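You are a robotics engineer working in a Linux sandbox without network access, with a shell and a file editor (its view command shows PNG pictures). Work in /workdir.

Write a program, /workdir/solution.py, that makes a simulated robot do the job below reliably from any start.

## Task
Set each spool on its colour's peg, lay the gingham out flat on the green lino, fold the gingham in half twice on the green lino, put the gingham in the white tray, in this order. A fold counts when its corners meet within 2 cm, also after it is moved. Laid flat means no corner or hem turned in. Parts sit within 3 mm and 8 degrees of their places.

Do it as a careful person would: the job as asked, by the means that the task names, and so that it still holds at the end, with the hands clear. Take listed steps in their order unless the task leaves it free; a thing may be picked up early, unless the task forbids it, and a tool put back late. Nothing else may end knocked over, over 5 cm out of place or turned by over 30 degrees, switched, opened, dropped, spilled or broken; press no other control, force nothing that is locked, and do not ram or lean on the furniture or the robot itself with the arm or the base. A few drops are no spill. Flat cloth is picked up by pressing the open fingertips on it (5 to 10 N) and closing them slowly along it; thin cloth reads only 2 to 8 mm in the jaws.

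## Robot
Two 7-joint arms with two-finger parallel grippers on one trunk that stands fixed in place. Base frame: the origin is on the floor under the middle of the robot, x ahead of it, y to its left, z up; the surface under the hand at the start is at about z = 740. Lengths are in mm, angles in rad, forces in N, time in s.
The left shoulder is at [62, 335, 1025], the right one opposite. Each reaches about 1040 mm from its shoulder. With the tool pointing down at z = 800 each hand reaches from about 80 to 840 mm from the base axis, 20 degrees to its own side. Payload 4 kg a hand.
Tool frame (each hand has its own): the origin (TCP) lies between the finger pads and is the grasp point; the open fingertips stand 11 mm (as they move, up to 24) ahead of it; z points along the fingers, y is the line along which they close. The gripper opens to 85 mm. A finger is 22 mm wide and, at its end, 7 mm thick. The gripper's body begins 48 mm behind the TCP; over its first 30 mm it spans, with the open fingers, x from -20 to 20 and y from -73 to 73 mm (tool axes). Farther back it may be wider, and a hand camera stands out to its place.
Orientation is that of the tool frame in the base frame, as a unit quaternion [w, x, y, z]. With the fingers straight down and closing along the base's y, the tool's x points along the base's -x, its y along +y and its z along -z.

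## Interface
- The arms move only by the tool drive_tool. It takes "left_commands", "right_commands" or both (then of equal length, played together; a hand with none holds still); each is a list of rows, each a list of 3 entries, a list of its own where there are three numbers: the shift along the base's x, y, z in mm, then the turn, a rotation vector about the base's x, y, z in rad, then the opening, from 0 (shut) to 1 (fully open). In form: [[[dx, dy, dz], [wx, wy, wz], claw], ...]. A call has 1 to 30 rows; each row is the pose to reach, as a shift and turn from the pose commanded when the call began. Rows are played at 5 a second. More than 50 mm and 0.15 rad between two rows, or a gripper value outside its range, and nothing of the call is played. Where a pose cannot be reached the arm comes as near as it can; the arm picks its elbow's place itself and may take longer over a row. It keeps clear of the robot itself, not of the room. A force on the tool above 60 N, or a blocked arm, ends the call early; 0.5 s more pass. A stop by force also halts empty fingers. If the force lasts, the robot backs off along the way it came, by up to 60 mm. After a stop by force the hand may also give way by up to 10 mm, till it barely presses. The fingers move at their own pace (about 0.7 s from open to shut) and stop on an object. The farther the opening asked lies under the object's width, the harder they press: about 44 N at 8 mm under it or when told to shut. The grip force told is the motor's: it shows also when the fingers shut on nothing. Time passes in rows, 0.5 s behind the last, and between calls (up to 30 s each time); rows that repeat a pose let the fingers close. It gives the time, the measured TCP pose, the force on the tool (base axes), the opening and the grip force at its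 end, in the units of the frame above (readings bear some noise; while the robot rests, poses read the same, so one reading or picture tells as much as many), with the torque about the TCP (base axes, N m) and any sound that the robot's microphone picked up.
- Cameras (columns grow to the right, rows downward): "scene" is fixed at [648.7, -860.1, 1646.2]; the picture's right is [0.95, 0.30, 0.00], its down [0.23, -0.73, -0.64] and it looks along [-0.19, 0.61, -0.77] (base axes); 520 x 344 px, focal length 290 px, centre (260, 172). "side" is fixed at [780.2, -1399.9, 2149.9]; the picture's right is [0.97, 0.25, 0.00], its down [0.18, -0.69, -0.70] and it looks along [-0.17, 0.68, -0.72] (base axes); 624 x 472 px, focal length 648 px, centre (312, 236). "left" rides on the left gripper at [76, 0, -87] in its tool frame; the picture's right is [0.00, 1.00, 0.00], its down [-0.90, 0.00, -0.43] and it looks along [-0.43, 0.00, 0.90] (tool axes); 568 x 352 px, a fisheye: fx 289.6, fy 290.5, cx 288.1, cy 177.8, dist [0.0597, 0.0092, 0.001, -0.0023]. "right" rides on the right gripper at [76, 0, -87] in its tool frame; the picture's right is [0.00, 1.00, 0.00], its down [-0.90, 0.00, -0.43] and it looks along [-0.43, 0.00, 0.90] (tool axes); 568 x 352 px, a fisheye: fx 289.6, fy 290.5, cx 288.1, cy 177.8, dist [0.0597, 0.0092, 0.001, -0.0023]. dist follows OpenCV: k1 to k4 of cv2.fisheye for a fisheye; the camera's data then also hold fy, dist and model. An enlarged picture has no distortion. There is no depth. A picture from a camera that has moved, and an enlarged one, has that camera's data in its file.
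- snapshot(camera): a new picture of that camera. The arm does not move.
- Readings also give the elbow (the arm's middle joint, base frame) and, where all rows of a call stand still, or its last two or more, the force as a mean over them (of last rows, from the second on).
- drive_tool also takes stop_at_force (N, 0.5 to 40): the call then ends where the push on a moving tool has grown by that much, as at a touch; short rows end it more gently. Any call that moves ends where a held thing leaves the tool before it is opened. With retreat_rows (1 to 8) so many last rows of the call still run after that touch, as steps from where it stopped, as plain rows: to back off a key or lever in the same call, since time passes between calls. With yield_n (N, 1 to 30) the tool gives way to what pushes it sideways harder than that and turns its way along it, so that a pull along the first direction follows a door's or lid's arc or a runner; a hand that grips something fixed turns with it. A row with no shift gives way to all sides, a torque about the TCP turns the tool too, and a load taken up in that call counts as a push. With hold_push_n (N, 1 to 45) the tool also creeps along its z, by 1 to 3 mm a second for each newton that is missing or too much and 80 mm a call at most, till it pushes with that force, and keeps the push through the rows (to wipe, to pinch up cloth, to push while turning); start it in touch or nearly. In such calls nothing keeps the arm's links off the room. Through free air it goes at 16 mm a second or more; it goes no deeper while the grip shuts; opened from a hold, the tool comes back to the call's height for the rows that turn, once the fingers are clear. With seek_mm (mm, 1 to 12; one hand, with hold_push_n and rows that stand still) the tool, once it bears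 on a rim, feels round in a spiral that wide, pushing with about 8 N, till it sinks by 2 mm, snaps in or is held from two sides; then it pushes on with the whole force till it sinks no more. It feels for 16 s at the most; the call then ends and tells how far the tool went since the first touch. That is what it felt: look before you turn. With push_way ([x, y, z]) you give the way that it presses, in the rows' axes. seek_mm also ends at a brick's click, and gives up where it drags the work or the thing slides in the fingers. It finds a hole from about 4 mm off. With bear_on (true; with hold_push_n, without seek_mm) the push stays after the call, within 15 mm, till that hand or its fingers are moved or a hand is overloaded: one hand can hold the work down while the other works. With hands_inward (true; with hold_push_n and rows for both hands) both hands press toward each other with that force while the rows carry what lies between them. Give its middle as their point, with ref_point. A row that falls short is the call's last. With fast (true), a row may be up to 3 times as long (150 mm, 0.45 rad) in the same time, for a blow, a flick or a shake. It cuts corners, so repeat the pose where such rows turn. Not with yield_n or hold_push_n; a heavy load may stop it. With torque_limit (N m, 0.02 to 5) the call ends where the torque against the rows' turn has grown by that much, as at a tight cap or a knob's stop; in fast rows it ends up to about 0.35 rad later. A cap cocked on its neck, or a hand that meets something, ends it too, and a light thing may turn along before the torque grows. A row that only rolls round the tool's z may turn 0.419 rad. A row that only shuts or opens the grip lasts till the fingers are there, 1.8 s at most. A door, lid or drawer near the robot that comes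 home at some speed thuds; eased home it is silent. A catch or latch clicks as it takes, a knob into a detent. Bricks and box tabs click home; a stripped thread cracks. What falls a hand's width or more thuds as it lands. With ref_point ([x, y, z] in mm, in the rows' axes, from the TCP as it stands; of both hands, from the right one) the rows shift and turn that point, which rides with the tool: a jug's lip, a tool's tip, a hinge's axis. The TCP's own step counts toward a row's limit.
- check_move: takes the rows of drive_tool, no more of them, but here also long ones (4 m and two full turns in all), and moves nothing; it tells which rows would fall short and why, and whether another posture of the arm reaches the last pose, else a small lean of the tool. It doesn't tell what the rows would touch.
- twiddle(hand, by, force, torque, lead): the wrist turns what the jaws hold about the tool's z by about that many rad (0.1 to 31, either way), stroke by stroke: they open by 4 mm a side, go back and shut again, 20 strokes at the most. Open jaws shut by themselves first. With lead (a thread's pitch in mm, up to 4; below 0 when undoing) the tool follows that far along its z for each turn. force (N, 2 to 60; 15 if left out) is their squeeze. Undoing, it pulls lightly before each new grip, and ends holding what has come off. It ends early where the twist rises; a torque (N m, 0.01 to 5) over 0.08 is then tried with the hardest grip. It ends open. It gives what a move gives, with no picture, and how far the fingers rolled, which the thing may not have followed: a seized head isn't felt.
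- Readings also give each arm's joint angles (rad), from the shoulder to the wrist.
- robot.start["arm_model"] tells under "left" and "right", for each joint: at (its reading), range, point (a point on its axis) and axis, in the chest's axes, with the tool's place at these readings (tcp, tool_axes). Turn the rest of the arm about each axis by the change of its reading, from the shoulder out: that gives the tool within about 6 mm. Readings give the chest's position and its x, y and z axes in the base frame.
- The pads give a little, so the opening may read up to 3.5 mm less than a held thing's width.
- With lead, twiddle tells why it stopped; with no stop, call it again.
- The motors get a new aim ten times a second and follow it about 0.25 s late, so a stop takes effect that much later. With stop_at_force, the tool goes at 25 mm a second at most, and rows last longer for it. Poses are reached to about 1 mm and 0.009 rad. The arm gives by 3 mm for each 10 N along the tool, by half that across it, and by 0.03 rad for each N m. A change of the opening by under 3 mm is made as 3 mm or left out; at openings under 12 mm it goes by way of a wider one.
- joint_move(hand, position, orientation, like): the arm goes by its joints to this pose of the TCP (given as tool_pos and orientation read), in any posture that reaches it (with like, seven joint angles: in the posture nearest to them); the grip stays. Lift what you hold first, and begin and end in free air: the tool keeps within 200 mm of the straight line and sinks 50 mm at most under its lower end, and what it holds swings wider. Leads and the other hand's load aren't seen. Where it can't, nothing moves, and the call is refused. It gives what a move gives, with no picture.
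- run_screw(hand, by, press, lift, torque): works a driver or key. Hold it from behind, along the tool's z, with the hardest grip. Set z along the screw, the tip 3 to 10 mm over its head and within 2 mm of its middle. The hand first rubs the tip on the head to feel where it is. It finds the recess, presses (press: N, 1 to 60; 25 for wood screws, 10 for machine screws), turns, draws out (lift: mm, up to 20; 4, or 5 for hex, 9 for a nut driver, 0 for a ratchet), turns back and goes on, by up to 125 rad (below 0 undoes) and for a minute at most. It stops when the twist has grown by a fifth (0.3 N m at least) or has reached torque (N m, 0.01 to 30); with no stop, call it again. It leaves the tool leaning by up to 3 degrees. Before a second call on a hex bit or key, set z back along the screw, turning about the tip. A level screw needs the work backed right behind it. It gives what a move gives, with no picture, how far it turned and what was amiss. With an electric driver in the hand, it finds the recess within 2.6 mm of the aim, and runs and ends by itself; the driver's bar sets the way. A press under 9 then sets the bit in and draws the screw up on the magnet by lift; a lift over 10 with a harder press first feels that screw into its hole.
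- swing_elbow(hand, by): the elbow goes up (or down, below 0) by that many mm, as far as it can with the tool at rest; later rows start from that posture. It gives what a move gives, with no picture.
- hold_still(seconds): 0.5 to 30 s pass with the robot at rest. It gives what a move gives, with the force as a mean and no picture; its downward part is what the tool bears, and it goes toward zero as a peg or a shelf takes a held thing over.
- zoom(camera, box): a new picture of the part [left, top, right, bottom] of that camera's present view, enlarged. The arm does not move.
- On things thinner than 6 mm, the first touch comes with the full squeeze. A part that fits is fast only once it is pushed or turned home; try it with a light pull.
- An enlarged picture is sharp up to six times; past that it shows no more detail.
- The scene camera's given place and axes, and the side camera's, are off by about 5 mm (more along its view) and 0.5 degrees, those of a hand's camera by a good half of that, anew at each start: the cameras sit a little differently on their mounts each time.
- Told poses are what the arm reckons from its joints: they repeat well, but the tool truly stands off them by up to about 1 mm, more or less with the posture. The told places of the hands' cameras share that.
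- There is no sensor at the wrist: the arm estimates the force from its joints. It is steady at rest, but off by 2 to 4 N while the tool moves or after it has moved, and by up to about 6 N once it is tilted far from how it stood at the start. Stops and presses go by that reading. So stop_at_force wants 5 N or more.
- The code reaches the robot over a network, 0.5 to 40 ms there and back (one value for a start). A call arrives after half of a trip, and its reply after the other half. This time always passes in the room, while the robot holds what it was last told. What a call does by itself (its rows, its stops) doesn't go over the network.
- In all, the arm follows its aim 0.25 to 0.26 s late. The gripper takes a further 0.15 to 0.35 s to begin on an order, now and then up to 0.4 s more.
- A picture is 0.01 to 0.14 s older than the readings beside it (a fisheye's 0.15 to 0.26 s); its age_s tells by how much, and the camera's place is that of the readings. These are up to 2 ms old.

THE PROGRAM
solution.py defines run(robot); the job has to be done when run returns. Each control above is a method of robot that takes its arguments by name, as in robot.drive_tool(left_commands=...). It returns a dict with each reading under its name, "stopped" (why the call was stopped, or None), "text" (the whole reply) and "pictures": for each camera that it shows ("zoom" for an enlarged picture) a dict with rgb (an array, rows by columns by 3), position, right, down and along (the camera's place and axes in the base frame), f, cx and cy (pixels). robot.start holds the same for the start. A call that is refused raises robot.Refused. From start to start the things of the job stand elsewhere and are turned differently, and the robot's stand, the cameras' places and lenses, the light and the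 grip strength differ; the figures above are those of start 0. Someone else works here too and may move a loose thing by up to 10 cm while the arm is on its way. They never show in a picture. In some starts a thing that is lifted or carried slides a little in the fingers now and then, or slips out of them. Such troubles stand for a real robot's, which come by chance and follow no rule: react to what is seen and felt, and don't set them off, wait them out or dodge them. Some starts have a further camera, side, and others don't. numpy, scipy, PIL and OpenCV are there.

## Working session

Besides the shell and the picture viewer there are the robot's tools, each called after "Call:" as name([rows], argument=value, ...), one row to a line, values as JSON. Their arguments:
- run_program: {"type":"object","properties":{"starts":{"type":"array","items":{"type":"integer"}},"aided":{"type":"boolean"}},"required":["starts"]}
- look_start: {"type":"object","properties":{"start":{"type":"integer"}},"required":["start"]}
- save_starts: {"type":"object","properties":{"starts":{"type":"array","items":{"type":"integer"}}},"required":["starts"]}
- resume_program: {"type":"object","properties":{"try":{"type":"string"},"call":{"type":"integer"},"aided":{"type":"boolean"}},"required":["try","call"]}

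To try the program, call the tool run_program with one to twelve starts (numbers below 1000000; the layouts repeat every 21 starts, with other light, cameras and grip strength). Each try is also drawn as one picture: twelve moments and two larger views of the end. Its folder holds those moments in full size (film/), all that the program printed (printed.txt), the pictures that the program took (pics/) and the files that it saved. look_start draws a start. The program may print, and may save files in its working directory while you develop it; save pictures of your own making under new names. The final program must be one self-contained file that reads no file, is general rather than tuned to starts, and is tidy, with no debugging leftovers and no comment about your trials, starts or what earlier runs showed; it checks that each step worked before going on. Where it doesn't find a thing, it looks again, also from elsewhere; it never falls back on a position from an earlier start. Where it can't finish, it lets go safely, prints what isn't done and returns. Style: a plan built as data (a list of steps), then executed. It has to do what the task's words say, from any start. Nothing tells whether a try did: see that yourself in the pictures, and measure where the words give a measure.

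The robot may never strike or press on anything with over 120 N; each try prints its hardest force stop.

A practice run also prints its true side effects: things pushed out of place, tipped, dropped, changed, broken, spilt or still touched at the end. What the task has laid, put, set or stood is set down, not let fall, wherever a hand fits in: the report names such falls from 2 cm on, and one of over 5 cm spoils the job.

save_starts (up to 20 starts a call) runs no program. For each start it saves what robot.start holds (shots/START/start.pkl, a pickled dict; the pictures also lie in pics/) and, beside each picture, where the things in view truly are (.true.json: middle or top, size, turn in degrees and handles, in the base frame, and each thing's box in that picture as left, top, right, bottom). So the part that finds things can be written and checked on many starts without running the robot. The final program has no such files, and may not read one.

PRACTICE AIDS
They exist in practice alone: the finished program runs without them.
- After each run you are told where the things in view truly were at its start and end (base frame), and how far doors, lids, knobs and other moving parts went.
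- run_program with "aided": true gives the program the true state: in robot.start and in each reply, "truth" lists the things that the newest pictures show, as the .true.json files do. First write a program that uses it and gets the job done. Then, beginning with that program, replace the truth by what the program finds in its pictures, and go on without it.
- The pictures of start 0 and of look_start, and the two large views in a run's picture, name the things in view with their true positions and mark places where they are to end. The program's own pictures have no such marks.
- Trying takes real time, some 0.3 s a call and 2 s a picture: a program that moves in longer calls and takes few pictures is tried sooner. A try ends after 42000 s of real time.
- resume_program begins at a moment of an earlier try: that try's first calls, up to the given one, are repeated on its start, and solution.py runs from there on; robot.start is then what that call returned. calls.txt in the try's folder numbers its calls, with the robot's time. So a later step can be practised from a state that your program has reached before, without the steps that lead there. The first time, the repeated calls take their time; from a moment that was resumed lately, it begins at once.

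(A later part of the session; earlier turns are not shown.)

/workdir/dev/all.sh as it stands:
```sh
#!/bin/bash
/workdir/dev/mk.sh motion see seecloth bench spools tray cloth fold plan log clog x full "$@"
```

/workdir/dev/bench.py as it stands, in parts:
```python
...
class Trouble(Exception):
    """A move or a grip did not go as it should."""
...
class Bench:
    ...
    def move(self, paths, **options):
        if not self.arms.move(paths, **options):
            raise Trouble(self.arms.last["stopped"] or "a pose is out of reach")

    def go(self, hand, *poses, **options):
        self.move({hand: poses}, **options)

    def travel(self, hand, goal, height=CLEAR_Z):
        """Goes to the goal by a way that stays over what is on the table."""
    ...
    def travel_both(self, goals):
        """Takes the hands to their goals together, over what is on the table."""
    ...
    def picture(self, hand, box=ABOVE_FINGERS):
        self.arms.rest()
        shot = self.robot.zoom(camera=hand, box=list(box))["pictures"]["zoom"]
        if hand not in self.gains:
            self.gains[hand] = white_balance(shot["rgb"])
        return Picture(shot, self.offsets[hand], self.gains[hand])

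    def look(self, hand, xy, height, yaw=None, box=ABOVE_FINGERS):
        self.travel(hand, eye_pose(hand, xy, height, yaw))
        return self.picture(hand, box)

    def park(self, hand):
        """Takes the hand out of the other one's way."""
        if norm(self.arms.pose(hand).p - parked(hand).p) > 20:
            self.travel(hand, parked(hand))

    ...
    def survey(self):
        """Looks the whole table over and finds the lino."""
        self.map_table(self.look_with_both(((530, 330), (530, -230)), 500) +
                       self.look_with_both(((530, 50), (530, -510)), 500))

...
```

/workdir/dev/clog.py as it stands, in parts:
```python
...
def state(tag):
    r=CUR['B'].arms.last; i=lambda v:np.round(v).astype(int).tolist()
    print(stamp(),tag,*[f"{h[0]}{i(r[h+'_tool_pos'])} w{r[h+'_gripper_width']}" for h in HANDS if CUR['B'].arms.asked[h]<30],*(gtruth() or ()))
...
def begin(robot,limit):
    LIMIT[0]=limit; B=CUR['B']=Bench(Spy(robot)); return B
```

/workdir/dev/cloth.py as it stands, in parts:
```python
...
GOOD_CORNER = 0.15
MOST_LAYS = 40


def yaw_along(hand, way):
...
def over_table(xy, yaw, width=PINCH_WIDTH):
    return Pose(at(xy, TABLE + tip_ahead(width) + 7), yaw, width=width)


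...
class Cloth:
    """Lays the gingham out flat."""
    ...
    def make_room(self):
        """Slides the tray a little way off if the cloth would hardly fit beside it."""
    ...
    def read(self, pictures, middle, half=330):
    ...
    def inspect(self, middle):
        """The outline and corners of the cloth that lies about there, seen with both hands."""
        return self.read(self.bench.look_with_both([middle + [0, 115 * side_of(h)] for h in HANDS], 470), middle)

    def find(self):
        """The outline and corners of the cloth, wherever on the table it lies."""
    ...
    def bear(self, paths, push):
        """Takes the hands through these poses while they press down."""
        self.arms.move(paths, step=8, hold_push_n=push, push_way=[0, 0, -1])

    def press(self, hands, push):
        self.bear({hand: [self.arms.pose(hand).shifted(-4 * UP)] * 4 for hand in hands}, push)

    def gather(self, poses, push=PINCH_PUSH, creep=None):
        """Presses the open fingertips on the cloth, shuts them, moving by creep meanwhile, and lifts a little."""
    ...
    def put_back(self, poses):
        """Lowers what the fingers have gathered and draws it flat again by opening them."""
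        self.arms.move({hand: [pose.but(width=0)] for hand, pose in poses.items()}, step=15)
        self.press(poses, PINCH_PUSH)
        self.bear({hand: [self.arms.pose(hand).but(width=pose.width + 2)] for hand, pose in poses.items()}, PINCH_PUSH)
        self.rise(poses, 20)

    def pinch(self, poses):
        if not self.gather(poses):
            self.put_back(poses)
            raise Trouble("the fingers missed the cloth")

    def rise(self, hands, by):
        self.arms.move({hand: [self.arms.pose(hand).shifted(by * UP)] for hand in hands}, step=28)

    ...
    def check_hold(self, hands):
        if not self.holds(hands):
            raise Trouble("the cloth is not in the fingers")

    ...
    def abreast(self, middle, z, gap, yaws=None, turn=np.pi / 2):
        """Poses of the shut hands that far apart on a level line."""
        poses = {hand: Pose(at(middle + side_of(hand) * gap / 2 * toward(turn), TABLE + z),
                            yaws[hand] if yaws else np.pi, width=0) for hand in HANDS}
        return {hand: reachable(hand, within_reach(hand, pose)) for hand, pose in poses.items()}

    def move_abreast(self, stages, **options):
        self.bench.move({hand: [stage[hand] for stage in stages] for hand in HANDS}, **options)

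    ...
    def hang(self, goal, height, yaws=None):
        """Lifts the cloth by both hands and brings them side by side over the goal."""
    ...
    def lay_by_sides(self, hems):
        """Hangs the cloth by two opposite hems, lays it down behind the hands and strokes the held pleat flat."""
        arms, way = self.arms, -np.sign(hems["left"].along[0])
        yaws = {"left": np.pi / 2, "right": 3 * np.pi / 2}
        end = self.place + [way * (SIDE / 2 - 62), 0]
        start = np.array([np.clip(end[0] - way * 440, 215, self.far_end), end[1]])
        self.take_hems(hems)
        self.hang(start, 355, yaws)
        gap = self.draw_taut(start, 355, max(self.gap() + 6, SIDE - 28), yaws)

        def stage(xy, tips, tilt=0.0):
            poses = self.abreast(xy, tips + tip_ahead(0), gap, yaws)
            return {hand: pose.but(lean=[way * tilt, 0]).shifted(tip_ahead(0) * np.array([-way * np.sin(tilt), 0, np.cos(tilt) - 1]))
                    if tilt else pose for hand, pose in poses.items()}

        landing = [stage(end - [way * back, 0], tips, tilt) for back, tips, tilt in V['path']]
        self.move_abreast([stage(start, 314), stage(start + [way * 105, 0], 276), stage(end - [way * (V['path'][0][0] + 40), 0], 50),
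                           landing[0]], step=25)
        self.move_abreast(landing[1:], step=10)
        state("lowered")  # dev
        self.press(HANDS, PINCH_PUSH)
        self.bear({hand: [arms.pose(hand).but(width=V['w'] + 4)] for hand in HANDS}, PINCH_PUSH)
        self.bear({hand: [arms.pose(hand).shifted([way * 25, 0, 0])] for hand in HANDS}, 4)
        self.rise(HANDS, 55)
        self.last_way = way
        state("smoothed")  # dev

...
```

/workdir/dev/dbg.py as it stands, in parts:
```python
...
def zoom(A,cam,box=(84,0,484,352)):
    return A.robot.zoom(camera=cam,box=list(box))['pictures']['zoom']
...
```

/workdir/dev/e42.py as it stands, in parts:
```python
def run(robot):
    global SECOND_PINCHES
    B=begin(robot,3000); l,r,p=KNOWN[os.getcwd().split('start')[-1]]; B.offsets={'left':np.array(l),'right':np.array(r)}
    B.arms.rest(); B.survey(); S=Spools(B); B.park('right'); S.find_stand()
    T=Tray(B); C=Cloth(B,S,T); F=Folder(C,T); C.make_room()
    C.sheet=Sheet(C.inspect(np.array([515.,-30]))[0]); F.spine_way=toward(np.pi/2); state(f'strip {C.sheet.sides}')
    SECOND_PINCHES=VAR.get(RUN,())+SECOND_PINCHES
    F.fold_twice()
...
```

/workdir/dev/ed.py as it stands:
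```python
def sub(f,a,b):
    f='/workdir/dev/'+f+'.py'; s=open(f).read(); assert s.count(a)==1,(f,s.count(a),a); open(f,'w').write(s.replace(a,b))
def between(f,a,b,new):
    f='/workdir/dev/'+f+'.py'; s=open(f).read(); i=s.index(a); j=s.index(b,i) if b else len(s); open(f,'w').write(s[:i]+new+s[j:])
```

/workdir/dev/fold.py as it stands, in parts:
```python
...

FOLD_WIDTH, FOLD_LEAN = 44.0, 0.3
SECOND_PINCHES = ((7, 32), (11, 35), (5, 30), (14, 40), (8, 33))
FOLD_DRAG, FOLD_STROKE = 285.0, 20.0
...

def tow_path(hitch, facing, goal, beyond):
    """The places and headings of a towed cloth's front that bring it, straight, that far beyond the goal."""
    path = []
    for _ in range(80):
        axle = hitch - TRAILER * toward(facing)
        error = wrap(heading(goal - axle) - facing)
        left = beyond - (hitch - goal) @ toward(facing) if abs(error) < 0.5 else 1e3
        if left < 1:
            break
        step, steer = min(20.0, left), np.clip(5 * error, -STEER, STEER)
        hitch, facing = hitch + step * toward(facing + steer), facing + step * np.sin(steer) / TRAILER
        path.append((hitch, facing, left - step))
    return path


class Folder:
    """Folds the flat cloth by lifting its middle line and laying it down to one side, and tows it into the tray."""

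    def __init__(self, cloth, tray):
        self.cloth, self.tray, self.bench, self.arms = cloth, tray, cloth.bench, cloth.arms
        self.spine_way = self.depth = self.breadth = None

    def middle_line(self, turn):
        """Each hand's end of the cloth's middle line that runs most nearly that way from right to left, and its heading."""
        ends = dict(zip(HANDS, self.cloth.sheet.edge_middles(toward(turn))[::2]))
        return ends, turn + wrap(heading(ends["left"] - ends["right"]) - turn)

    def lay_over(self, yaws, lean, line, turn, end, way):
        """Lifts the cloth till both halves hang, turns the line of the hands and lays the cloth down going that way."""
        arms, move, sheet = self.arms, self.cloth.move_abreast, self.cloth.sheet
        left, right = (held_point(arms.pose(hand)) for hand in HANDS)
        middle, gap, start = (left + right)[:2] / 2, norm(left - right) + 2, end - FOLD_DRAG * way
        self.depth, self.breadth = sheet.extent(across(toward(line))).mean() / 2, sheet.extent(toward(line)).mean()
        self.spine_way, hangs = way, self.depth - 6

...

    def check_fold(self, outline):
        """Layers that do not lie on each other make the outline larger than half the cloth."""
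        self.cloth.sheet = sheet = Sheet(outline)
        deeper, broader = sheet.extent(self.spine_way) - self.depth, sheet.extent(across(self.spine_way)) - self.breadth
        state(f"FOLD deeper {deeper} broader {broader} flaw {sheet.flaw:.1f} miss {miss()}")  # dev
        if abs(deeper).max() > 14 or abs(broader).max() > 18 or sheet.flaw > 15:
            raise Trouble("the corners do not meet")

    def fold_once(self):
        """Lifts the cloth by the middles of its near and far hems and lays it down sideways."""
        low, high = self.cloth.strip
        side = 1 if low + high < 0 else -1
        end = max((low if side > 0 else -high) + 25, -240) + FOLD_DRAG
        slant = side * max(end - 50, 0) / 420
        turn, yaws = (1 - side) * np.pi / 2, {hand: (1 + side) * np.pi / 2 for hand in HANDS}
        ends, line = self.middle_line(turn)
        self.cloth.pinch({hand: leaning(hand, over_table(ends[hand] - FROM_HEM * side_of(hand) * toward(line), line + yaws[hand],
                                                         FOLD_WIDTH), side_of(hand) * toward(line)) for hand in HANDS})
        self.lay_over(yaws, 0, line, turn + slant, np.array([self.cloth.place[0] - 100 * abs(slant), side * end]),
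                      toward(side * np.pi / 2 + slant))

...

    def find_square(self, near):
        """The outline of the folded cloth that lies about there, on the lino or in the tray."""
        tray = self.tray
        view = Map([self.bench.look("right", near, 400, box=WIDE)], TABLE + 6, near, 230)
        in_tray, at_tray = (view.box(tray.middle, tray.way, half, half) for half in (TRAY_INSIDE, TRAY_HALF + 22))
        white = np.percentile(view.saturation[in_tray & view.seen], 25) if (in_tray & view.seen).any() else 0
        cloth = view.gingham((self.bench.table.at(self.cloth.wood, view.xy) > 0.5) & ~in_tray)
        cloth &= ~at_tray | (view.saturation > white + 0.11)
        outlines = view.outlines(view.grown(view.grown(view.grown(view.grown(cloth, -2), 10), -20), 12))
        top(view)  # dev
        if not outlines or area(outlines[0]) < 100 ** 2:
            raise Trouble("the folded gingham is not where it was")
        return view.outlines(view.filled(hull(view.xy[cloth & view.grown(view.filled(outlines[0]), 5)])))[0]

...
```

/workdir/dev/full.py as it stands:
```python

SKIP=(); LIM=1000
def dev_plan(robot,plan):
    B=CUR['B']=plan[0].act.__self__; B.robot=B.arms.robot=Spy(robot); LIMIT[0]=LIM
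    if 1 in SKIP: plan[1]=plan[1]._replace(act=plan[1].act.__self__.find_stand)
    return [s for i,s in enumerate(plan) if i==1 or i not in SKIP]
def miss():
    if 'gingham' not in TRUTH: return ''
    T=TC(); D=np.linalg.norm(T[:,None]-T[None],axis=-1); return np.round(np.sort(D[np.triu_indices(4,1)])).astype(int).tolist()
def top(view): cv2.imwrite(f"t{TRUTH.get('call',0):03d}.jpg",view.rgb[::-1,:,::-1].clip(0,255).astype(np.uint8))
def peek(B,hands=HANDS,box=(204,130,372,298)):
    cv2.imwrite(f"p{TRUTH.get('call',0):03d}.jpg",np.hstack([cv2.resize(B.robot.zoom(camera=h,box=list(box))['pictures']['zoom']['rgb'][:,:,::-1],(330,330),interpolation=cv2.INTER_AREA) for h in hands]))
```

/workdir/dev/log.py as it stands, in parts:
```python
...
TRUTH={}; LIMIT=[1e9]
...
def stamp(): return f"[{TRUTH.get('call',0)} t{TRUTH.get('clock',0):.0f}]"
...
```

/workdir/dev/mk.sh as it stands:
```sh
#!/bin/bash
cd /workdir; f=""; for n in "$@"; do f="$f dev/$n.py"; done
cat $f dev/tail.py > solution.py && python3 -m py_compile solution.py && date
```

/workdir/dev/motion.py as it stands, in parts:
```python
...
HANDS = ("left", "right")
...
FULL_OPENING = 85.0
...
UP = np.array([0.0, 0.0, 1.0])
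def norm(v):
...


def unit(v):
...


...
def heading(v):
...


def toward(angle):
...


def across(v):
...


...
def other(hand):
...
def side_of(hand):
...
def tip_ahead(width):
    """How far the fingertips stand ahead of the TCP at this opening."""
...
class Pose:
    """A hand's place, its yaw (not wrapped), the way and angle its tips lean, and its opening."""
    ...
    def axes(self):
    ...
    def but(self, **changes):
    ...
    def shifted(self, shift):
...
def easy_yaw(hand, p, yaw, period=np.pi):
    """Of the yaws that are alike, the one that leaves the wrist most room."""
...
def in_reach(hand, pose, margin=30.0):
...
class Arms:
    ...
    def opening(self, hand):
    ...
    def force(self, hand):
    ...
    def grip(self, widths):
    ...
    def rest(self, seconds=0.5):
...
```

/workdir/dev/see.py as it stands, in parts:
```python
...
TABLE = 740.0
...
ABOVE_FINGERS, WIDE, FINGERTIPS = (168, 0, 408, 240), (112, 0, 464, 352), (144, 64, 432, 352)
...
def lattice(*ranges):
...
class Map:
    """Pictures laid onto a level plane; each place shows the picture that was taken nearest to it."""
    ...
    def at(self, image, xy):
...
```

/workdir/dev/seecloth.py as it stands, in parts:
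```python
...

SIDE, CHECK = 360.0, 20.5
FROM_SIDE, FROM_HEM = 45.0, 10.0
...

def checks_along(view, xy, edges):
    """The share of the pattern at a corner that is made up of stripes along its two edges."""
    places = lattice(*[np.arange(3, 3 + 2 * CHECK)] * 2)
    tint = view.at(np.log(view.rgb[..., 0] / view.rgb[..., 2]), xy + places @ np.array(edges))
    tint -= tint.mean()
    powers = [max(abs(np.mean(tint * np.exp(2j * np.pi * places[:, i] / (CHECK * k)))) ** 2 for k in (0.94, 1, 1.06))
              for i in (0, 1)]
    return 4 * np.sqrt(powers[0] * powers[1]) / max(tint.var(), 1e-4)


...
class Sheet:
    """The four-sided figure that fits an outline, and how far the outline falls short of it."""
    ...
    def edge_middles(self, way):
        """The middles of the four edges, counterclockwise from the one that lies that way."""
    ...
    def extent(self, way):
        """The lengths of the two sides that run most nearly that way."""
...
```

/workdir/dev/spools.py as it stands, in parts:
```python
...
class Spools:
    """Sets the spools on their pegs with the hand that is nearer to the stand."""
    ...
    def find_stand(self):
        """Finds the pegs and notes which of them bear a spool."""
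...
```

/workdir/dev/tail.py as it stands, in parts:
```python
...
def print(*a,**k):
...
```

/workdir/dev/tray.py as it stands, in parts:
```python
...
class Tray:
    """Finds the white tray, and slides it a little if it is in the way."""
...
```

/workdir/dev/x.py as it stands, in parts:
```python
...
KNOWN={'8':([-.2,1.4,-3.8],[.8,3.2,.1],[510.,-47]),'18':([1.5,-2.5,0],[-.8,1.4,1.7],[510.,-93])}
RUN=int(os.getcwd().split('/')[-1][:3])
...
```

```bash
cd /workdir && cp dev/fold.py dev/fold_v3.py
python3 - <<'E'
exec(open('dev/ed.py').read())
sub('seecloth','SIDE, CHECK = 360.0, 20.5','SIDE, CHECK = 360.0, 21.7')
sub('seecloth','''    places = lattice(*[np.arange(3, 3 + 2 * CHECK)] * 2)
    tint = view.at(np.log(view.rgb[..., 0] / view.rgb[..., 2]), xy + places @ np.array(edges))
    tint -= tint.mean()
    powers = [max(abs(np.mean(tint * np.exp(2j * np.pi * places[:, i] / (CHECK * k)))) ** 2 for k in (0.94, 1, 1.06))
              for i in (0, 1)]
    return 4 * np.sqrt(powers[0] * powers[1]) / max(tint.var(), 1e-4)
''','''    places = lattice(*[np.arange(3, 44)] * 2)
    tint = tint_at(view, xy + places @ np.array(edges))
    powers = [max(abs(np.mean(tint * np.exp(2j * np.pi * places[:, i] / (CHECK * k)))) ** 2 for k in (0.89, 0.945, 1))
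              for i in (0, 1)]
    return 4 * np.sqrt(powers[0] * powers[1]) / max(tint.var(), 1e-4)


def stripes(view, xy, way, inward, depth):
    """The stripes that run inward from this place, as a wave along that way: 1j if one begins there, -1j if one ends."""
    places = lattice(np.linspace(-CHECK, CHECK, 44, endpoint=False), np.arange(4, depth))
    return np.mean(tint_at(view, xy + places @ np.array([way, inward])) * np.exp(2j * np.pi * places[:, 0] / CHECK))
''')
sub('seecloth','def checks_along(','''def tint_at(view, places):
    tint = view.at(np.log(view.rgb[..., 0] / view.rgb[..., 2]), places)
    return tint - tint.mean()


def checks_along(''')
between('fold','FOLD_WIDTH, FOLD_LEAN','def tow_path','''FOLD_WIDTH, FOLD_DRAG, FOLD_STROKE = 44.0, 350.0, 20.0
TOW_WIDTH, TOW_DEPTH, TOW_TILT = 32.0, 4.0, 0.17
TRAILER, STEER = 152.0, np.pi / 4
F2 = dict(w=34, face=24, tilt=0.1, apex=105, lean=0.55, short=31, low=8, aside=0)  # dev


def by_tips(xy, height, yaw, lean=(0.0, 0.0), width=0.0):
    """The pose in which the middle of the fingertips is that high over this place."""
    pose = Pose(at(xy, TABLE + height), yaw, lean, width)
    return pose.shifted(-tip_ahead(width) * pose.axes[:, 2])


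''')
between('fold','class Folder:','    def check_fold','''class Folder:
    """Folds the flat cloth twice and tows it into the tray."""

    def __init__(self, cloth, tray):
        self.cloth, self.tray, self.bench, self.arms = cloth, tray, cloth.bench, cloth.arms
        self.spine_way = self.depth = self.breadth = None

    def expect_fold(self, spine_way):
        sheet, self.spine_way = self.cloth.sheet, spine_way
        self.depth, self.breadth = sheet.extent(spine_way).mean() / 2, sheet.extent(across(spine_way)).mean()

''')
between('fold','    def fold_once','    def find_square','''    def take_middles(self):
        """Pinches the side hems at the edge of the stripe that runs through the middle of the cloth."""
        cloth, bench = self.cloth, self.bench
        left, far, right, near = cloth.sheet.edge_middles(toward(np.pi / 2))[[0, 3, 2, 1]]
        line = unit(left - right)
        way, poses = -across(line), {}
        wave = 1j * np.sign(stripes(cloth.view, right, way, line, norm(left - right) - 4).imag)
        for hand, xy in zip(HANDS, (left, right)):
            inward = -side_of(hand) * line
            poses[hand] = over_table(xy + FROM_HEM * inward, easy_yaw(hand, xy, heading(-inward), 2 * np.pi), FOLD_WIDTH)
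        bench.travel_both({hand: pose.but(width=FULL_OPENING).shifted(40 * UP) for hand, pose in poses.items()})
        for hand, xy in zip(HANDS, (left, right)):
            view = Map([bench.picture(hand, FINGERTIPS)], TABLE + 2, xy, 60, 0.5)
            top(view)  # dev
            off = np.angle(stripes(view, xy, way, -side_of(hand) * line, 4 + CHECK) / wave) / (2 * np.pi) * CHECK
            print("  middle off", round(off, 1))  # dev
            poses[hand] = poses[hand].shifted(at(off * way, 0))
        cloth.pinch(poses, FOLD_WIDTH)

    def fold_once(self):
        """Lifts the cloth by its middle line, so that both halves hang, and lays it down toward the robot."""
        cloth, arms, tray = self.cloth, self.arms, self.tray
        self.expect_fold(toward(np.pi))
        ahead_of_tray = tray.middle[0] + (cloth.place[1] + SIDE / 4 - tray.middle[1]) * tray.way[0] / tray.way[1]
        end = np.array([max(np.clip(ahead_of_tray, 410, 460) - SIDE / 4, cloth.near_end + 30), cloth.place[1]])
        drag = min(FOLD_DRAG, cloth.far_end - end[0])
        self.take_middles()
        gap, hangs = cloth.gap() + 2, self.depth + 6
        cloth.hang(end + [drag, 0], hangs + 42, FACING_YAWS)
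        arms.rest(1.0)
        state("hang")  # dev
        cloth.check_hold(HANDS)
        cloth.move_abreast([cloth.abreast(end + [back, 0], height, gap, FACING_YAWS) for back, height in
                            ((drag, hangs + 6), (drag - 135, hangs - 27), (FOLD_STROKE + 25, 50), (FOLD_STROKE - 5, 31))], step=25)
        state(f"laid {miss()}")  # dev
        arms.grip({hand: 34 for hand in HANDS})
        cloth.press(HANDS, 3)
        cloth.bear({hand: [arms.pose(hand).shifted([-FOLD_STROKE, 0, 0])] for hand in HANDS}, 3)
        arms.move({hand: [arms.pose(hand).shifted([-8, 0, rise]) for rise in (25, 60)] for hand in HANDS}, step=20)
        self.check_fold(cloth.inspect(end + [self.depth / 2, 0])[0])

    def fold_twice(self):
        """Takes the strip by the middle of the end nearer the tray and turns it over onto the other end."""
        cloth, arms = self.cloth, self.arms
        first, _, last, _ = cloth.sheet.edge_middles(toward(-np.pi / 2))
        way, length = unit(last - first), norm(last - first)
        first, last = (xy - F2['aside'] * across(way) for xy in (first, last))  # dev
        self.expect_fold(-way)
        hand = "left" if in_reach("left", over_table(first, np.pi), 25) else "right"
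        yaw = easy_yaw(hand, cloth.sheet.middle, heading(across(way)))
        w, face, tilt = F2['w'], F2['face'], F2['tilt']
        self.bench.park(other(hand))
        pose = by_tips(first + (face - w / 2) * way, 10, yaw, tilt * way, w)
        if not cloth.gather({hand: pose}, creep=at(0.42 * w * way, 0)):
            cloth.put_back({hand: pose})
            raise Trouble("the fingers missed the cloth")
        peek(self.bench, [hand]); glance(self.bench, first + 90 * way)  # dev
        run = length - face - F2['short']
        arc = [by_tips(first + (face + t * run) * way, z * F2['apex'] + (1 - z) * F2['low'], yaw, l * F2['lean'] * -way)
               for t, z, l in ((0.12, 0.55, -0.3), (0.3, 0.9, 0), (0.5, 1, 0.5), (0.7, 0.7, 1), (0.88, 0.3, 1), (1, 0, 1))]
        self.bench.go(hand, *arc[:3], step=25)
        glance(self.bench, cloth.sheet.middle)  # dev
        self.bench.go(hand, *arc[3:], step=20)
        state(f"laid {miss()}"); peek(self.bench, [hand]); glance(self.bench, last - 90 * way)  # dev
        cloth.check_hold([hand])
        arms.grip({hand: 24})
        arms.go(hand, *[arms.pose(hand).shifted(at(ahead * way, rise)) for ahead, rise in ((18, 16), (28, 60))], step=15)
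        glance(self.bench, last - 90 * way)  # dev
        self.check_fold(self.find_square(last - self.depth / 2 * way))

''')
sub('fold','cloth.pinch(poses, FOLD_WIDTH)','cloth.pinch(poses)')
sub('cloth','''        yaws = {"left": np.pi / 2, "right": 3 * np.pi / 2}
''','''        yaws = FACING_YAWS
''')
sub('cloth','MOST_LAYS = 40\n','MOST_LAYS = 40\nFACING_YAWS = {"left": np.pi / 2, "right": 3 * np.pi / 2}\n')
E
cat >> dev/full.py <<'E'
def glance(B,xy,half=170):
    if not GL: return
    for cam in GL:
        s=CAMS[cam]; d=at(xy,TABLE+30)-s['position']; u=np.array([d@s['right'],d@s['down']])/(d@s['along'])*s['f']+[s['cx'],s['cy']]; r=half*s['f']/(d@s['along'])
        cv2.imwrite(f"p{TRUTH.get('call',0):03d}.jpg",cv2.resize(B.robot.zoom(camera=cam,box=[int(v) for v in (*(u-r),*(u+r))])['pictures']['zoom']['rgb'][:,:,::-1],(330,330),interpolation=cv2.INTER_AREA))
GL=()
CAMS={'side':dict(position=np.array([780.2,-1399.9,2149.9]),right=np.array([.97,.25,0]),down=np.array([.18,-.69,-.70]),along=np.array([-.17,.68,-.72]),f=648,cx=312,cy=236)}
E
cat > dev/e46.py <<'E'
def run(robot):
    global GL; GL=('side',)
    B=begin(robot,3000); l,r,p=KNOWN[os.getcwd().split('start')[-1]]; B.offsets={'left':np.array(l),'right':np.array(r)}
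    B.arms.rest(); B.survey(); S=Spools(B); B.park('right'); S.find_stand()
    T=Tray(B); C=Cloth(B,S,T); F=Folder(C,T); C.make_room()
    F2.update(VAR.get(RUN,{}))
    if RUN==106:
        C.sheet=Sheet(C.find()[0]); state(f'flat {C.sheet.sides}'); F.fold_once()
    else:
        C.sheet=Sheet(C.inspect(np.array([420.,-47]))[0]); state(f'strip {C.sheet.sides}')
    F.fold_twice()
VAR={}
E
dev/all.sh e46
```

```text
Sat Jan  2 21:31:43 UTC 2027
```

Call:
resume_program(try="034_start8", call=110, aided=true)

```text
start 8: the program ran to its end; ended at 355 s after 74 calls; force stops 0; side effects: none; picture: runs/106_start8/film.png
truly, at the start (base frame, mm): red linen spool middle [493.0, 207.0, 769.0], turned -90.0 degrees; green linen spool middle [641.0, 231.0, 769.0], turned -14.0 degrees; blue linen spool middle [373.0, 207.0, 769.0], turned -90.0 degrees; yellow linen spool middle [433.0, 207.0, 769.0], turned -90.0 degrees; black linen spool middle [553.0, 207.0, 769.0], turned -90.0 degrees; gingham middle [778.0, 235.0, 759.0], its own corners [[781.0, 200.0, 742.0], [794.0, 108.0, 756.0], [798.0, 100.0, 763.0], [672.0, 289.0, 741.0]], 27% lying open; green lino top [590.0, -85.0, 740.0], turned -90.0 degrees; fabric tray top [476.0, -430.0, 744.0], turned -73.0 degrees; thread stand middle [493.0, 295.0, 772.0], turned -90.0 degrees; thread board middle [493.0, 255.0, 744.0], turned -90.0 degrees; white tray middle [476.0, -430.0, 755.0], turned -73.0 degrees; yellow painting t-shirt middle [766.0, -410.0, 775.0], its own corners (two of the hem, then the upper outer ends) [[847.0, -415.0, 742.0], [771.0, -433.0, 741.0], [750.0, -312.0, 741.0], [827.0, -483.0, 743.0]], the middle of its top edge [674.0, -357.0, 742.0], 17% lying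 open
truly, at the end (base frame, mm): red linen spool middle [493.0, 207.0, 769.0], turned -90.0 degrees; green linen spool middle [672.0, 236.0, 754.0], turned -90.0 degrees; blue linen spool middle [373.0, 207.0, 769.0], turned -90.0 degrees; yellow linen spool middle [433.0, 208.0, 769.0], turned -90.0 degrees; black linen spool middle [553.0, 207.0, 769.0], turned -90.0 degrees; gingham middle [428.0, 31.0, 747.0], its own corners [[509.0, 145.0, 742.0], [512.0, -107.0, 741.0], [505.0, 148.0, 747.0], [511.0, 134.0, 746.0]], 32% lying open; green lino top [590.0, -85.0, 740.0], turned -90.0 degrees; fabric tray top [476.0, -430.0, 744.0], turned -73.0 degrees; thread board middle [493.0, 255.0, 744.0], turned -90.0 degrees; thread stand middle [493.0, 295.0, 772.0], turned -90.0 degrees
EXC
```

```bash
cd /workdir && cut -c1-220 runs/106_start8/log.txt | tail -32; N=6 dev/r.sh 106 >/dev/null
```

```text
[25 t278] place [510. -47.] (np.float64(-269.0), np.float64(173.0)) 310.0 780.0
[29 t286] tray [ 478.2 -429.3] -73.57378122327819 {'name': 'white tray', 'centre': [476.0, -430.0, 755.0], 'size': [260.0, 260.0, 30.0], 'yaw': -73.0, 'tilt': 0, 'foot_top_z': [740.0, 770.0]}
[34 t293] see [([331, 134], 0.83, 2), ([701, 127], 0.82, 3), ([701, -228], 0.82, 3), ([330, -221], 0.74, 1)] 0.98
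[34 t293] flat [379.2 355.3 372.5 351.5] [[333, 134, 741], [330, -222, 743], [699, -229, 741], [699, 125, 746]] 0.98
  middle off 3.1
  middle off -2.1
[43 t308] pinched l[517, 120, 790] w2.8 r[515, -214, 791] w2.4 [[351, 133, 741], [345, -224, 743], [685, -231, 741], [686, 124, 746]] 0.91
[45 t313] hang l[691, 118, 976] w2.8 r[690, -211, 975] w2.4 [[678, 126, 777], [683, -223, 777], [698, -230, 777], [705, 118, 782]] 0.11
[46 t317] laid [5, 9, 352, 355, 358, 361] l[355, 121, 772] w2.8 r[355, -215, 771] w2.4 [[526, 128, 742], [525, -230, 741], [529, -233, 742], [527, 122, 748]] 0.49
[55 t327] see [([321, -226], 0.81, 186), ([513, -232], 0.81, 2), ([511, 131], 0.7, 5), ([317, 124], 0.33, 189)] 0.5
[55 t327] FOLD deeper [3.  4.7] broader [-5.   8.7] flaw 6.3 miss [5, 9, 352, 354, 359, 361] [[506, 129, 742], [507, -230, 741], [511, -232, 742], [508, 122, 748]] 0.5
[61 t341] pinched l[422, -208, 788] w2.8 [[506, 123, 742], [503, -231, 741], [490, -238, 742], [508, 111, 748]] 0.49
[66 t346] laid [14, 45, 57, 226, 241, 252] l[418, 108, 769] w2.8 [[508, 132, 741], [513, -120, 741], [493, 101, 786], [510, 121, 749]] 0.32
[74 t355] FOLD deeper [  4.9 116.8] broader [56.7 -3.1] flaw 36.7 miss [7, 12, 15, 241, 252, 255] l[417, 137, 828] w23.6 [[509, 145, 742], [512, -107, 741], [505, 148, 747], [511, 134, 746]] 0.32
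Traceback (most recent call last):
  File "solution.py", line 1835, in run
    try: _run(robot)
         ~~~~^^^^^^^
  File "solution.py", line 1826, in run
    F.fold_twice()
    ~~~~~~~~~~~~^^
  File "solution.py", line 1629, in fold_twice
    self.check_fold(self.find_square(last - self.depth / 2 * way))
    ~~~~~~~~~~~~~~~^^^^^^^^^^^^^^^^^^^^^^^^^^^^^^^^^^^^^^^^^^^^^^^
  File "solution.py", line 1559, in check_fold
    raise Trouble("the corners do not meet")
<run_path>.Trouble: the corners do not meet
```

View /workdir/view/m.png

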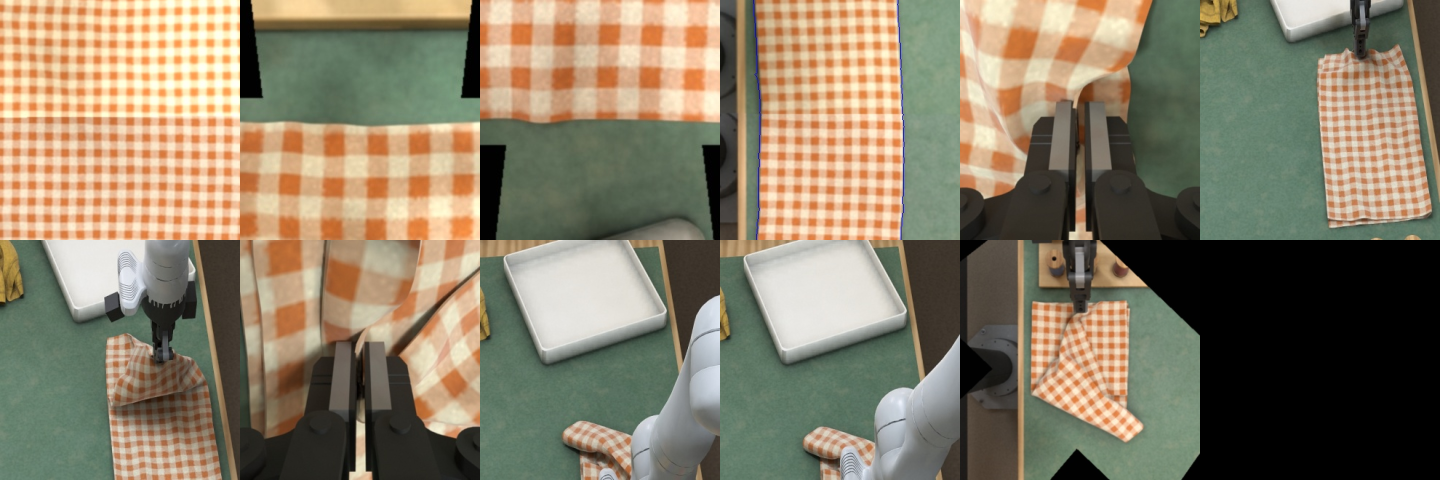

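```bash
cd /workdir; sed -n 160,168p runs/106_start8/calls.txt | cut -c1-80
cat > dev/e47.py <<'E'
def by_inner(xy,z,way,yaw,tilt,w):
    pose=Pose((0,0,0),yaw,tilt*way,w); n=at(np.cos(tilt)*way,np.sin(tilt))
    return pose.shifted(at(xy,z)-tip_ahead(w)*pose.axes[:,2]-w/2*n)
def trial(B,C,xy,way,push,t0,t1,w,face,again=0):
    A=B.arms; hand='right' if xy[1]<-20 else 'left'; B.park(other(hand))
    yaw=easy_yaw(hand,xy,heading(across(way)))
    v=Map([B.look(hand,xy,230,yaw)],TABLE+2,xy,60,.5)
    s=np.arange(-25,25,.5); prof=np.mean([v.at(v.warmth>.11,xy+s[:,None]*way+d*across(way)) for d in range(-10,11,2)],0)
    xy=xy+(25-prof.sum()*.5)*way
    E=xy+face*way
    B.travel(hand,by_inner(E,TABLE+10,way,yaw,t0,w))
    C.press([hand],push); C.bear({hand:[A.pose(hand)]*3},push)
    for k in range(1+bool(again)):
        now=A.pose(hand); d=now.p-by_inner(E,TABLE,way,yaw,t0,w).p; f=A.force(hand)
        ws=np.linspace(w,0,8)[1:]
        C.bear({hand:[by_inner(E,TABLE+d[2],way,yaw,np.interp(1/(u+7),[1/(w+7),1/17],[t0,t1]),max(u,5)).but(width=u) for u in ws]},push)
        C.bear({hand:[A.pose(hand).but(width=0)]},push)
        if again and not k:
            w=again; A.go(hand,by_inner(E,TABLE+6,way,yaw,t0,5).but(width=0)); A.go(hand,*[by_inner(E,TABLE+6,way,yaw,t0,u) for u in (w/2,w,w)]); peek(B,[hand])
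            C.press([hand],push); C.bear({hand:[A.pose(hand)]*3},push)
    A.go(hand,A.pose(hand).shifted(at(8*way,28)),step=28)
    print(stamp(),'TRIAL',push,t0,t1,w,face,again,'z',round(d[2],1),'f',f,'w',A.opening(hand))
    peek(B,[hand])
    A.go(hand,by_inner(E-14*way,TABLE+8,way,yaw,0,5).but(width=0)); A.grip({hand:30}); C.rise([hand],40)
def run(robot):
    B=begin(robot,3000); l,r,p=KNOWN[os.getcwd().split('start')[-1]]; B.offsets={'left':np.array(l),'right':np.array(r)}
    B.arms.rest(); B.survey(); S=Spools(B); T=Tray(B); C=Cloth(B,S,T)
    X,Y=toward(0),toward(np.pi/2)
    P=[((420,-229),Y),((512,-160),-X),((512,-85),-X),((512,-10),-X),((512,65),-X),((420,128),-Y)]
    for (xy,way),v in zip(P,VAR[RUN]): trial(B,C,np.array(xy,float),way,*v)
VAR={107:[(25,.04,.04,38,29),(25,.05,.2,38,29),(12,.06,.2,38,29),(40,0,0,38,29),(25,.04,.04,30,20),(12,.05,.1,38,29,29)]}
E
dev/all.sh e47
```

```text
160 322.3 s drive_tool
161 325.2 s drive_tool
162 326.2 s hold_still
163 326.2 s zoom
164 327.3 s hold_still
165 327.3 s zoom
166 331.5 s drive_tool
167 336.4 s drive_tool
168 337.7 s drive_tool
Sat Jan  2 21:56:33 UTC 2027
```

Call:
resume_program(try="106_start8", call=164, aided=true)

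```text
start 8: the program ran to its end; ended at 472 s after 98 calls; force stops 0; side effects: none; picture: runs/107_start8/film.png
truly, at the start (base frame, mm): red linen spool middle [493.0, 207.0, 769.0], turned -90.0 degrees; green linen spool middle [641.0, 231.0, 769.0], turned -14.0 degrees; blue linen spool middle [373.0, 207.0, 769.0], turned -90.0 degrees; yellow linen spool middle [433.0, 207.0, 769.0], turned -90.0 degrees; black linen spool middle [553.0, 207.0, 769.0], turned -90.0 degrees; gingham middle [778.0, 235.0, 759.0], its own corners [[781.0, 200.0, 742.0], [794.0, 108.0, 756.0], [798.0, 100.0, 763.0], [672.0, 289.0, 741.0]], 27% lying open; green lino top [590.0, -85.0, 740.0], turned -90.0 degrees; fabric tray top [476.0, -430.0, 744.0], turned -73.0 degrees; thread stand middle [493.0, 295.0, 772.0], turned -90.0 degrees; thread board middle [493.0, 255.0, 744.0], turned -90.0 degrees; white tray middle [476.0, -430.0, 755.0], turned -73.0 degrees; yellow painting t-shirt middle [766.0, -410.0, 775.0], its own corners (two of the hem, then the upper outer ends) [[847.0, -415.0, 742.0], [771.0, -433.0, 741.0], [750.0, -312.0, 741.0], [827.0, -483.0, 743.0]], the middle of its top edge [674.0, -357.0, 742.0], 17% lying open
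truly, at the end (base frame, mm): red linen spool middle [493.0, 207.0, 769.0], turned -90.0 degrees; green linen spool middle [672.0, 236.0, 754.0], turned -90.0 degrees; blue linen spool middle [373.0, 207.0, 769.0], turned -90.0 degrees; yellow linen spool middle [433.0, 207.0, 769.0], turned -90.0 degrees; black linen spool middle [553.0, 207.0, 769.0], turned -90.0 degrees; gingham middle [446.0, -49.0, 743.0], its own corners [[501.0, 138.0, 742.0], [552.0, -210.0, 741.0], [550.0, -221.0, 744.0], [509.0, 129.0, 741.0]], 49% lying open; green lino top [590.0, -85.0, 740.0], turned -90.0 degrees; fabric tray top [476.0, -430.0, 744.0], turned -73.0 degrees; thread board middle [493.0, 255.0, 744.0], turned -90.0 degrees; thread stand middle [493.0, 295.0, 772.0], turned -90.0 degrees; white tray middle [476.0, -430.0, 755.0], turned -73.0 degrees; wing nut middle [627.0, -620.0, 751.0], turned -10.0 degrees; black collar middle [595.0, -665.0, 746.0], turned -90.0 degrees
```

```bash
cd /workdir && cut -c1-220 runs/107_start8/log.txt | tail -12; N=4 dev/r.sh 107 >/dev/null
```

```text
[21 t363]   NOT OK {'right': (array([ 421., -196.,  794.]), 3.14, array([0. , 0.1]), array([ 419., -195.,  783.]), 3.14, [0.635, 0.625, 0.435, 2.084, -0.585, 0.546, 0.237])} None []
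[21 t363] TRIAL 25 0.04 0.04 38 29 0 z 1.4 f [-3.8 -3.6 25.1] w 4.0
[34 t379]   NOT OK {'right': (array([ 494., -159.,  793.]), 4.71, array([-0.2,  0. ]), array([ 482., -160.,  776.]), 4.71, [0.417, 0.808, 0.131, 1.613, -0.195, 0.927, 1.388])} None []
[34 t379] TRIAL 25 0.05 0.2 38 29 0 z 1.5 f [-4.9 -1.4 25.4] w 4.8
[47 t398]   NOT OK {'right': (array([497., -85., 793.]), 4.72, array([-0.2,  0. ]), array([490., -85., 785.]), 4.72, [0.52, 0.857, 0.106, 1.457, -0.194, 1.025, 1.25])} None []
[47 t398] TRIAL 12 0.06 0.2 38 29 0 z 2.0 f [-1.1 -2.9 12.5] w 5.2
[61 t426]   NOT OK {'left': (array([482., -15., 753.]), 1.56, array([-0., -0.]), array([481.,  -9., 731.]), 1.57, [0.517, 0.96, -0.262, 1.464, 0.272, 0.78, 0.707])} None []
[61 t426] TRIAL 40 0 0 38 29 0 z -5.7 f [11.8  3.4 24.9] w 85.0
[63 t427]   NOT OK {'left': (array([515., -10., 772.]), 1.57, array([-0., -0.]), array([512.,  -9., 769.]), 1.57, [0.499, 0.925, -0.262, 1.382, 0.274, 0.873, 0.731])} stopped in row 2 (left hand): the held thing left the
[74 t446]   NOT OK {'left': (array([499.,  63., 794.]), 1.57, array([-0.,  0.]), array([494.,  66., 779.]), 1.57, [0.365, 0.829, -0.288, 1.578, 0.276, 0.806, 0.81])} None []
[74 t446] TRIAL 25 0.04 0.04 30 20 0 z 1.0 f [-3.8  3.1 25.6] w 2.4
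[94 t469] TRIAL 12 0.05 0.1 29 29 29 z 1.6 f [-1.8  0.8 11.9] w 10.0
```

View /workdir/view/m.png

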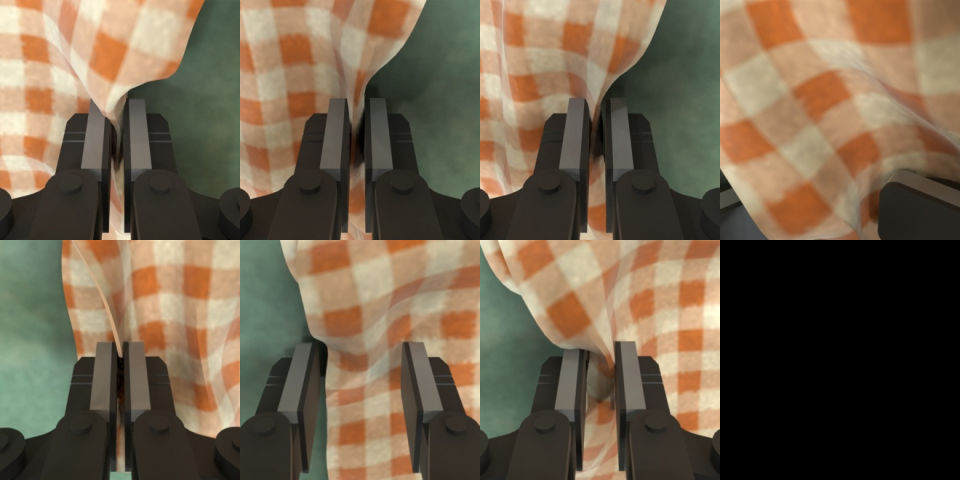

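```bash
cd /workdir
python3 - <<'E'
exec(open('dev/ed.py').read())
sub('fold',"F2 = dict(w=34, face=24, tilt=0.1, apex=105, lean=0.55, short=31, low=8, aside=0)  # dev",
 "F2 = dict(w=40, face=30, t0=0.06, t1=0.2, push=15, apex=105, lean=0.55, short=28, low=8, aside=0)  # dev")
sub('fold','def tow_path','''def by_inner_tip(place, way, yaw, tilt, width):
    """The pose that leans and closes that way, with the gripping edge of the foremost fingertip at this place."""
    pose = Pose(place, yaw, tilt * way, width)
    return pose.shifted(-tip_ahead(width) * pose.axes[:, 2] - width / 2 * at(np.cos(tilt) * way, np.sin(tilt)))


def tow_path''')
sub('fold','    def fold_twice','''    def sweep_up(self, hand, xy, way, yaw, width, tilts, push):
        """Pins the cloth at this place with one fingertip, sweeps its edge up against that with the other, and lifts."""
        cloth, arms = self.cloth, self.arms
        pose = by_inner_tip(at(xy, TABLE + 10), way, yaw, tilts[0], width)
        self.bench.travel(hand, pose)
        cloth.press([hand], push)
        cloth.bear({hand: [arms.pose(hand)] * 3}, push)
        pin = at(xy, TABLE + 10 + arms.pose(hand).p[2] - pose.p[2])
        cloth.bear({hand: [by_inner_tip(pin, way, yaw, np.interp(1 / (w + 7), [1 / (width + 7), 1 / 17], tilts), max(w, 5)).but(width=w)
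                           for w in np.linspace(width, 0, 8)[1:]]}, push)
        cloth.bear({hand: [arms.pose(hand).but(width=0)]}, push)
        arms.go(hand, arms.pose(hand).shifted(at(10 * way, 35)))
        state("swept")  # dev

    def fold_twice''')
between('fold',"        w, face, tilt = F2['w']","        peek(self.bench, [hand]); glance","""        face = F2['face']
        self.bench.park(other(hand))
        self.sweep_up(hand, first + face * way, way, yaw, F2['w'], (F2['t0'], F2['t1']), F2['push'])
""")
E
python3 - <<'E'
s=open('/workdir/dev/e47.py').read()
s=s.replace("VAR={107:","VAR={109:[(15,.06,.2,40,33),(15,.06,.2,40,25),(15,.06,.2,44,37),(15,.05,.05,40,30),(8,.06,.2,40,30),(15,.06,.2,40,30)],107:")
s=s.replace("def run(robot):","_run46=run\ndef run(robot):\n    if RUN not in VAR: return _run46(robot)")
s=s.replace("VAR","VAR7")
open('/workdir/dev/e47.py','w').write(s)
E
dev/all.sh e46 e47
```

```text
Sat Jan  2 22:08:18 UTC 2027
```

Call:
resume_program(try="106_start8", call=164, aided=true)

```text
start 8: the program ran to its end; ended at 410 s after 54 calls; force stops 0; side effects: none; picture: runs/108_start8/film.png
truly, at the start (base frame, mm): red linen spool middle [493.0, 207.0, 769.0], turned -90.0 degrees; green linen spool middle [641.0, 231.0, 769.0], turned -14.0 degrees; blue linen spool middle [373.0, 207.0, 769.0], turned -90.0 degrees; yellow linen spool middle [433.0, 207.0, 769.0], turned -90.0 degrees; black linen spool middle [553.0, 207.0, 769.0], turned -90.0 degrees; gingham middle [778.0, 235.0, 759.0], its own corners [[781.0, 200.0, 742.0], [794.0, 108.0, 756.0], [798.0, 100.0, 763.0], [672.0, 289.0, 741.0]], 27% lying open; green lino top [590.0, -85.0, 740.0], turned -90.0 degrees; fabric tray top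 [476.0, -430.0, 744.0], turned -73.0 degrees; thread stand middle [493.0, 295.0, 772.0], turned -90.0 degrees; thread board middle [493.0, 255.0, 744.0], turned -90.0 degrees; white tray middle [476.0, -430.0, 755.0], turned -73.0 degrees; yellow painting t-shirt middle [766.0, -410.0, 775.0], its own corners (two of the hem, then the upper outer ends) [[847.0, -415.0, 742.0], [771.0, -433.0, 741.0], [750.0, -312.0, 741.0], [827.0, -483.0, 743.0]], the middle of its top edge [674.0, -357.0, 742.0], 17% lying open
truly, at the end (base frame, mm): red linen spool middle [493.0, 207.0, 769.0], turned -90.0 degrees; green linen spool middle [672.0, 236.0, 754.0], turned -90.0 degrees; blue linen spool middle [373.0, 207.0, 769.0], turned -90.0 degrees; yellow linen spool middle [433.0, 209.0, 769.0], turned -90.0 degrees; black linen spool middle [553.0, 207.0, 769.0], turned -90.0 degrees; gingham middle [421.0, 43.0, 745.0], its own corners [[509.0, 135.0, 742.0], [428.0, 66.0, 748.0], [503.0, 138.0, 745.0], [511.0, 129.0, 745.0]], 25% lying open; green lino top [590.0, -85.0, 740.0], turned -90.0 degrees; fabric tray top [476.0, -430.0, 744.0], turned -73.0 degrees; thread board middle [493.0, 255.0, 744.0], turned -90.0 degrees; thread stand middle [493.0, 295.0, 772.0], turned -90.0 degrees
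```

Call:
resume_program(try="106_start8", call=164, aided=true)

```text
start 8: the program ran to its end; ended at 454 s after 91 calls; force stops 0; side effects: none; picture: runs/109_start8/film.png
truly, at the start (base frame, mm): red linen spool middle [493.0, 207.0, 769.0], turned -90.0 degrees; green linen spool middle [641.0, 231.0, 769.0], turned -14.0 degrees; blue linen spool middle [373.0, 207.0, 769.0], turned -90.0 degrees; yellow linen spool middle [433.0, 207.0, 769.0], turned -90.0 degrees; black linen spool middle [553.0, 207.0, 769.0], turned -90.0 degrees; gingham middle [778.0, 235.0, 759.0], its own corners [[781.0, 200.0, 742.0], [794.0, 108.0, 756.0], [798.0, 100.0, 763.0], [672.0, 289.0, 741.0]], 27% lying open; green lino top [590.0, -85.0, 740.0], turned -90.0 degrees; fabric tray top [476.0, -430.0, 744.0], turned -73.0 degrees; thread stand middle [493.0, 295.0, 772.0], turned -90.0 degrees; thread board middle [493.0, 255.0, 744.0], turned -90.0 degrees; white tray middle [476.0, -430.0, 755.0], turned -73.0 degrees; yellow painting t-shirt middle [766.0, -410.0, 775.0], its own corners (two of the hem, then the upper outer ends) [[847.0, -415.0, 742.0], [771.0, -433.0, 741.0], [750.0, -312.0, 741.0], [827.0, -483.0, 743.0]], the middle of its top edge [674.0, -357.0, 742.0], 17% lying open
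truly, at the end (base frame, mm): red linen spool middle [493.0, 207.0, 769.0], turned -90.0 degrees; green linen spool middle [672.0, 236.0, 754.0], turned -90.0 degrees; blue linen spool middle [373.0, 207.0, 769.0], turned -90.0 degrees; yellow linen spool middle [433.0, 207.0, 769.0], turned -90.0 degrees; black linen spool middle [553.0, 207.0, 769.0], turned -90.0 degrees; gingham middle [437.0, -55.0, 744.0], its own corners [[516.0, 117.0, 741.0], [517.0, -228.0, 741.0], [527.0, -232.0, 741.0], [531.0, 111.0, 744.0]], 47% lying open; green lino top [590.0, -85.0, 740.0], turned -90.0 degrees; fabric tray top [476.0, -430.0, 744.0], turned -73.0 degrees; thread board middle [493.0, 255.0, 744.0], turned -90.0 degrees; thread stand middle [493.0, 295.0, 772.0], turned -90.0 degrees; white tray middle [476.0, -430.0, 755.0], turned -73.0 degrees; wing nut middle [627.0, -620.0, 751.0], turned -10.0 degrees; black collar middle [595.0, -665.0, 746.0], turned -90.0 degrees
```

```bash
cd /workdir && cut -c1-220 runs/108_start8/log.txt | grep -E "swept|laid|FOLD|Error|NOT OK"; grep TRIAL runs/109_start8/log.txt; N=7 dev/r.sh 108 109 >/dev/null
```

```text
[41 t397]   NOT OK {'left': (array([ 424., -200.,  800.]), 3.15, array([0. , 0.2]), array([ 423., -193.,  785.]), 3.16, [1.031, 1.182, 0.068, 0.698, 0.042, 1.436, -1.023])} None []
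[41 t397] swept l[423, -193, 785] w4.0 [[509, 123, 742], [471, -221, 741], [482, -227, 742], [510, 117, 748]] 0.47
[46 t402] laid [8, 67, 73, 77, 104, 106] l[418, 110, 770] w4.0 [[509, 129, 742], [429, 60, 754], [483, 91, 799], [511, 123, 747]] 0.25
[54 t410] FOLD deeper [8.5 7.8] broader [ 5.3 -0.9] flaw 7.1 miss [7, 7, 12, 104, 104, 107] l[417, 139, 828] w24.0 [[509, 135, 742], [428, 66, 748], [503, 138, 745], [511, 129, 745]] 0.25
[21 t364] TRIAL 15 0.06 0.2 40 33 0 z 1.9 f [-1.4 -4.1 15. ] w 2.0
[34 t380] TRIAL 15 0.06 0.2 40 25 0 z 2.0 f [-3.3 -4.2 15.6] w 2.0
[47 t398] TRIAL 15 0.06 0.2 44 37 0 z 2.0 f [-0.7 -3.  13.9] w 2.8
[61 t421] TRIAL 15 0.05 0.05 40 30 0 z 1.5 f [-1.9  3.8 14.8] w 2.4
[74 t435] TRIAL 8 0.06 0.2 40 30 0 z 2.1 f [-1.1  1.7  7.6] w 8.8
[87 t450] TRIAL 15 0.06 0.2 40 30 0 z 2.0 f [-2.3  1.7 14.7] w 2.0
```

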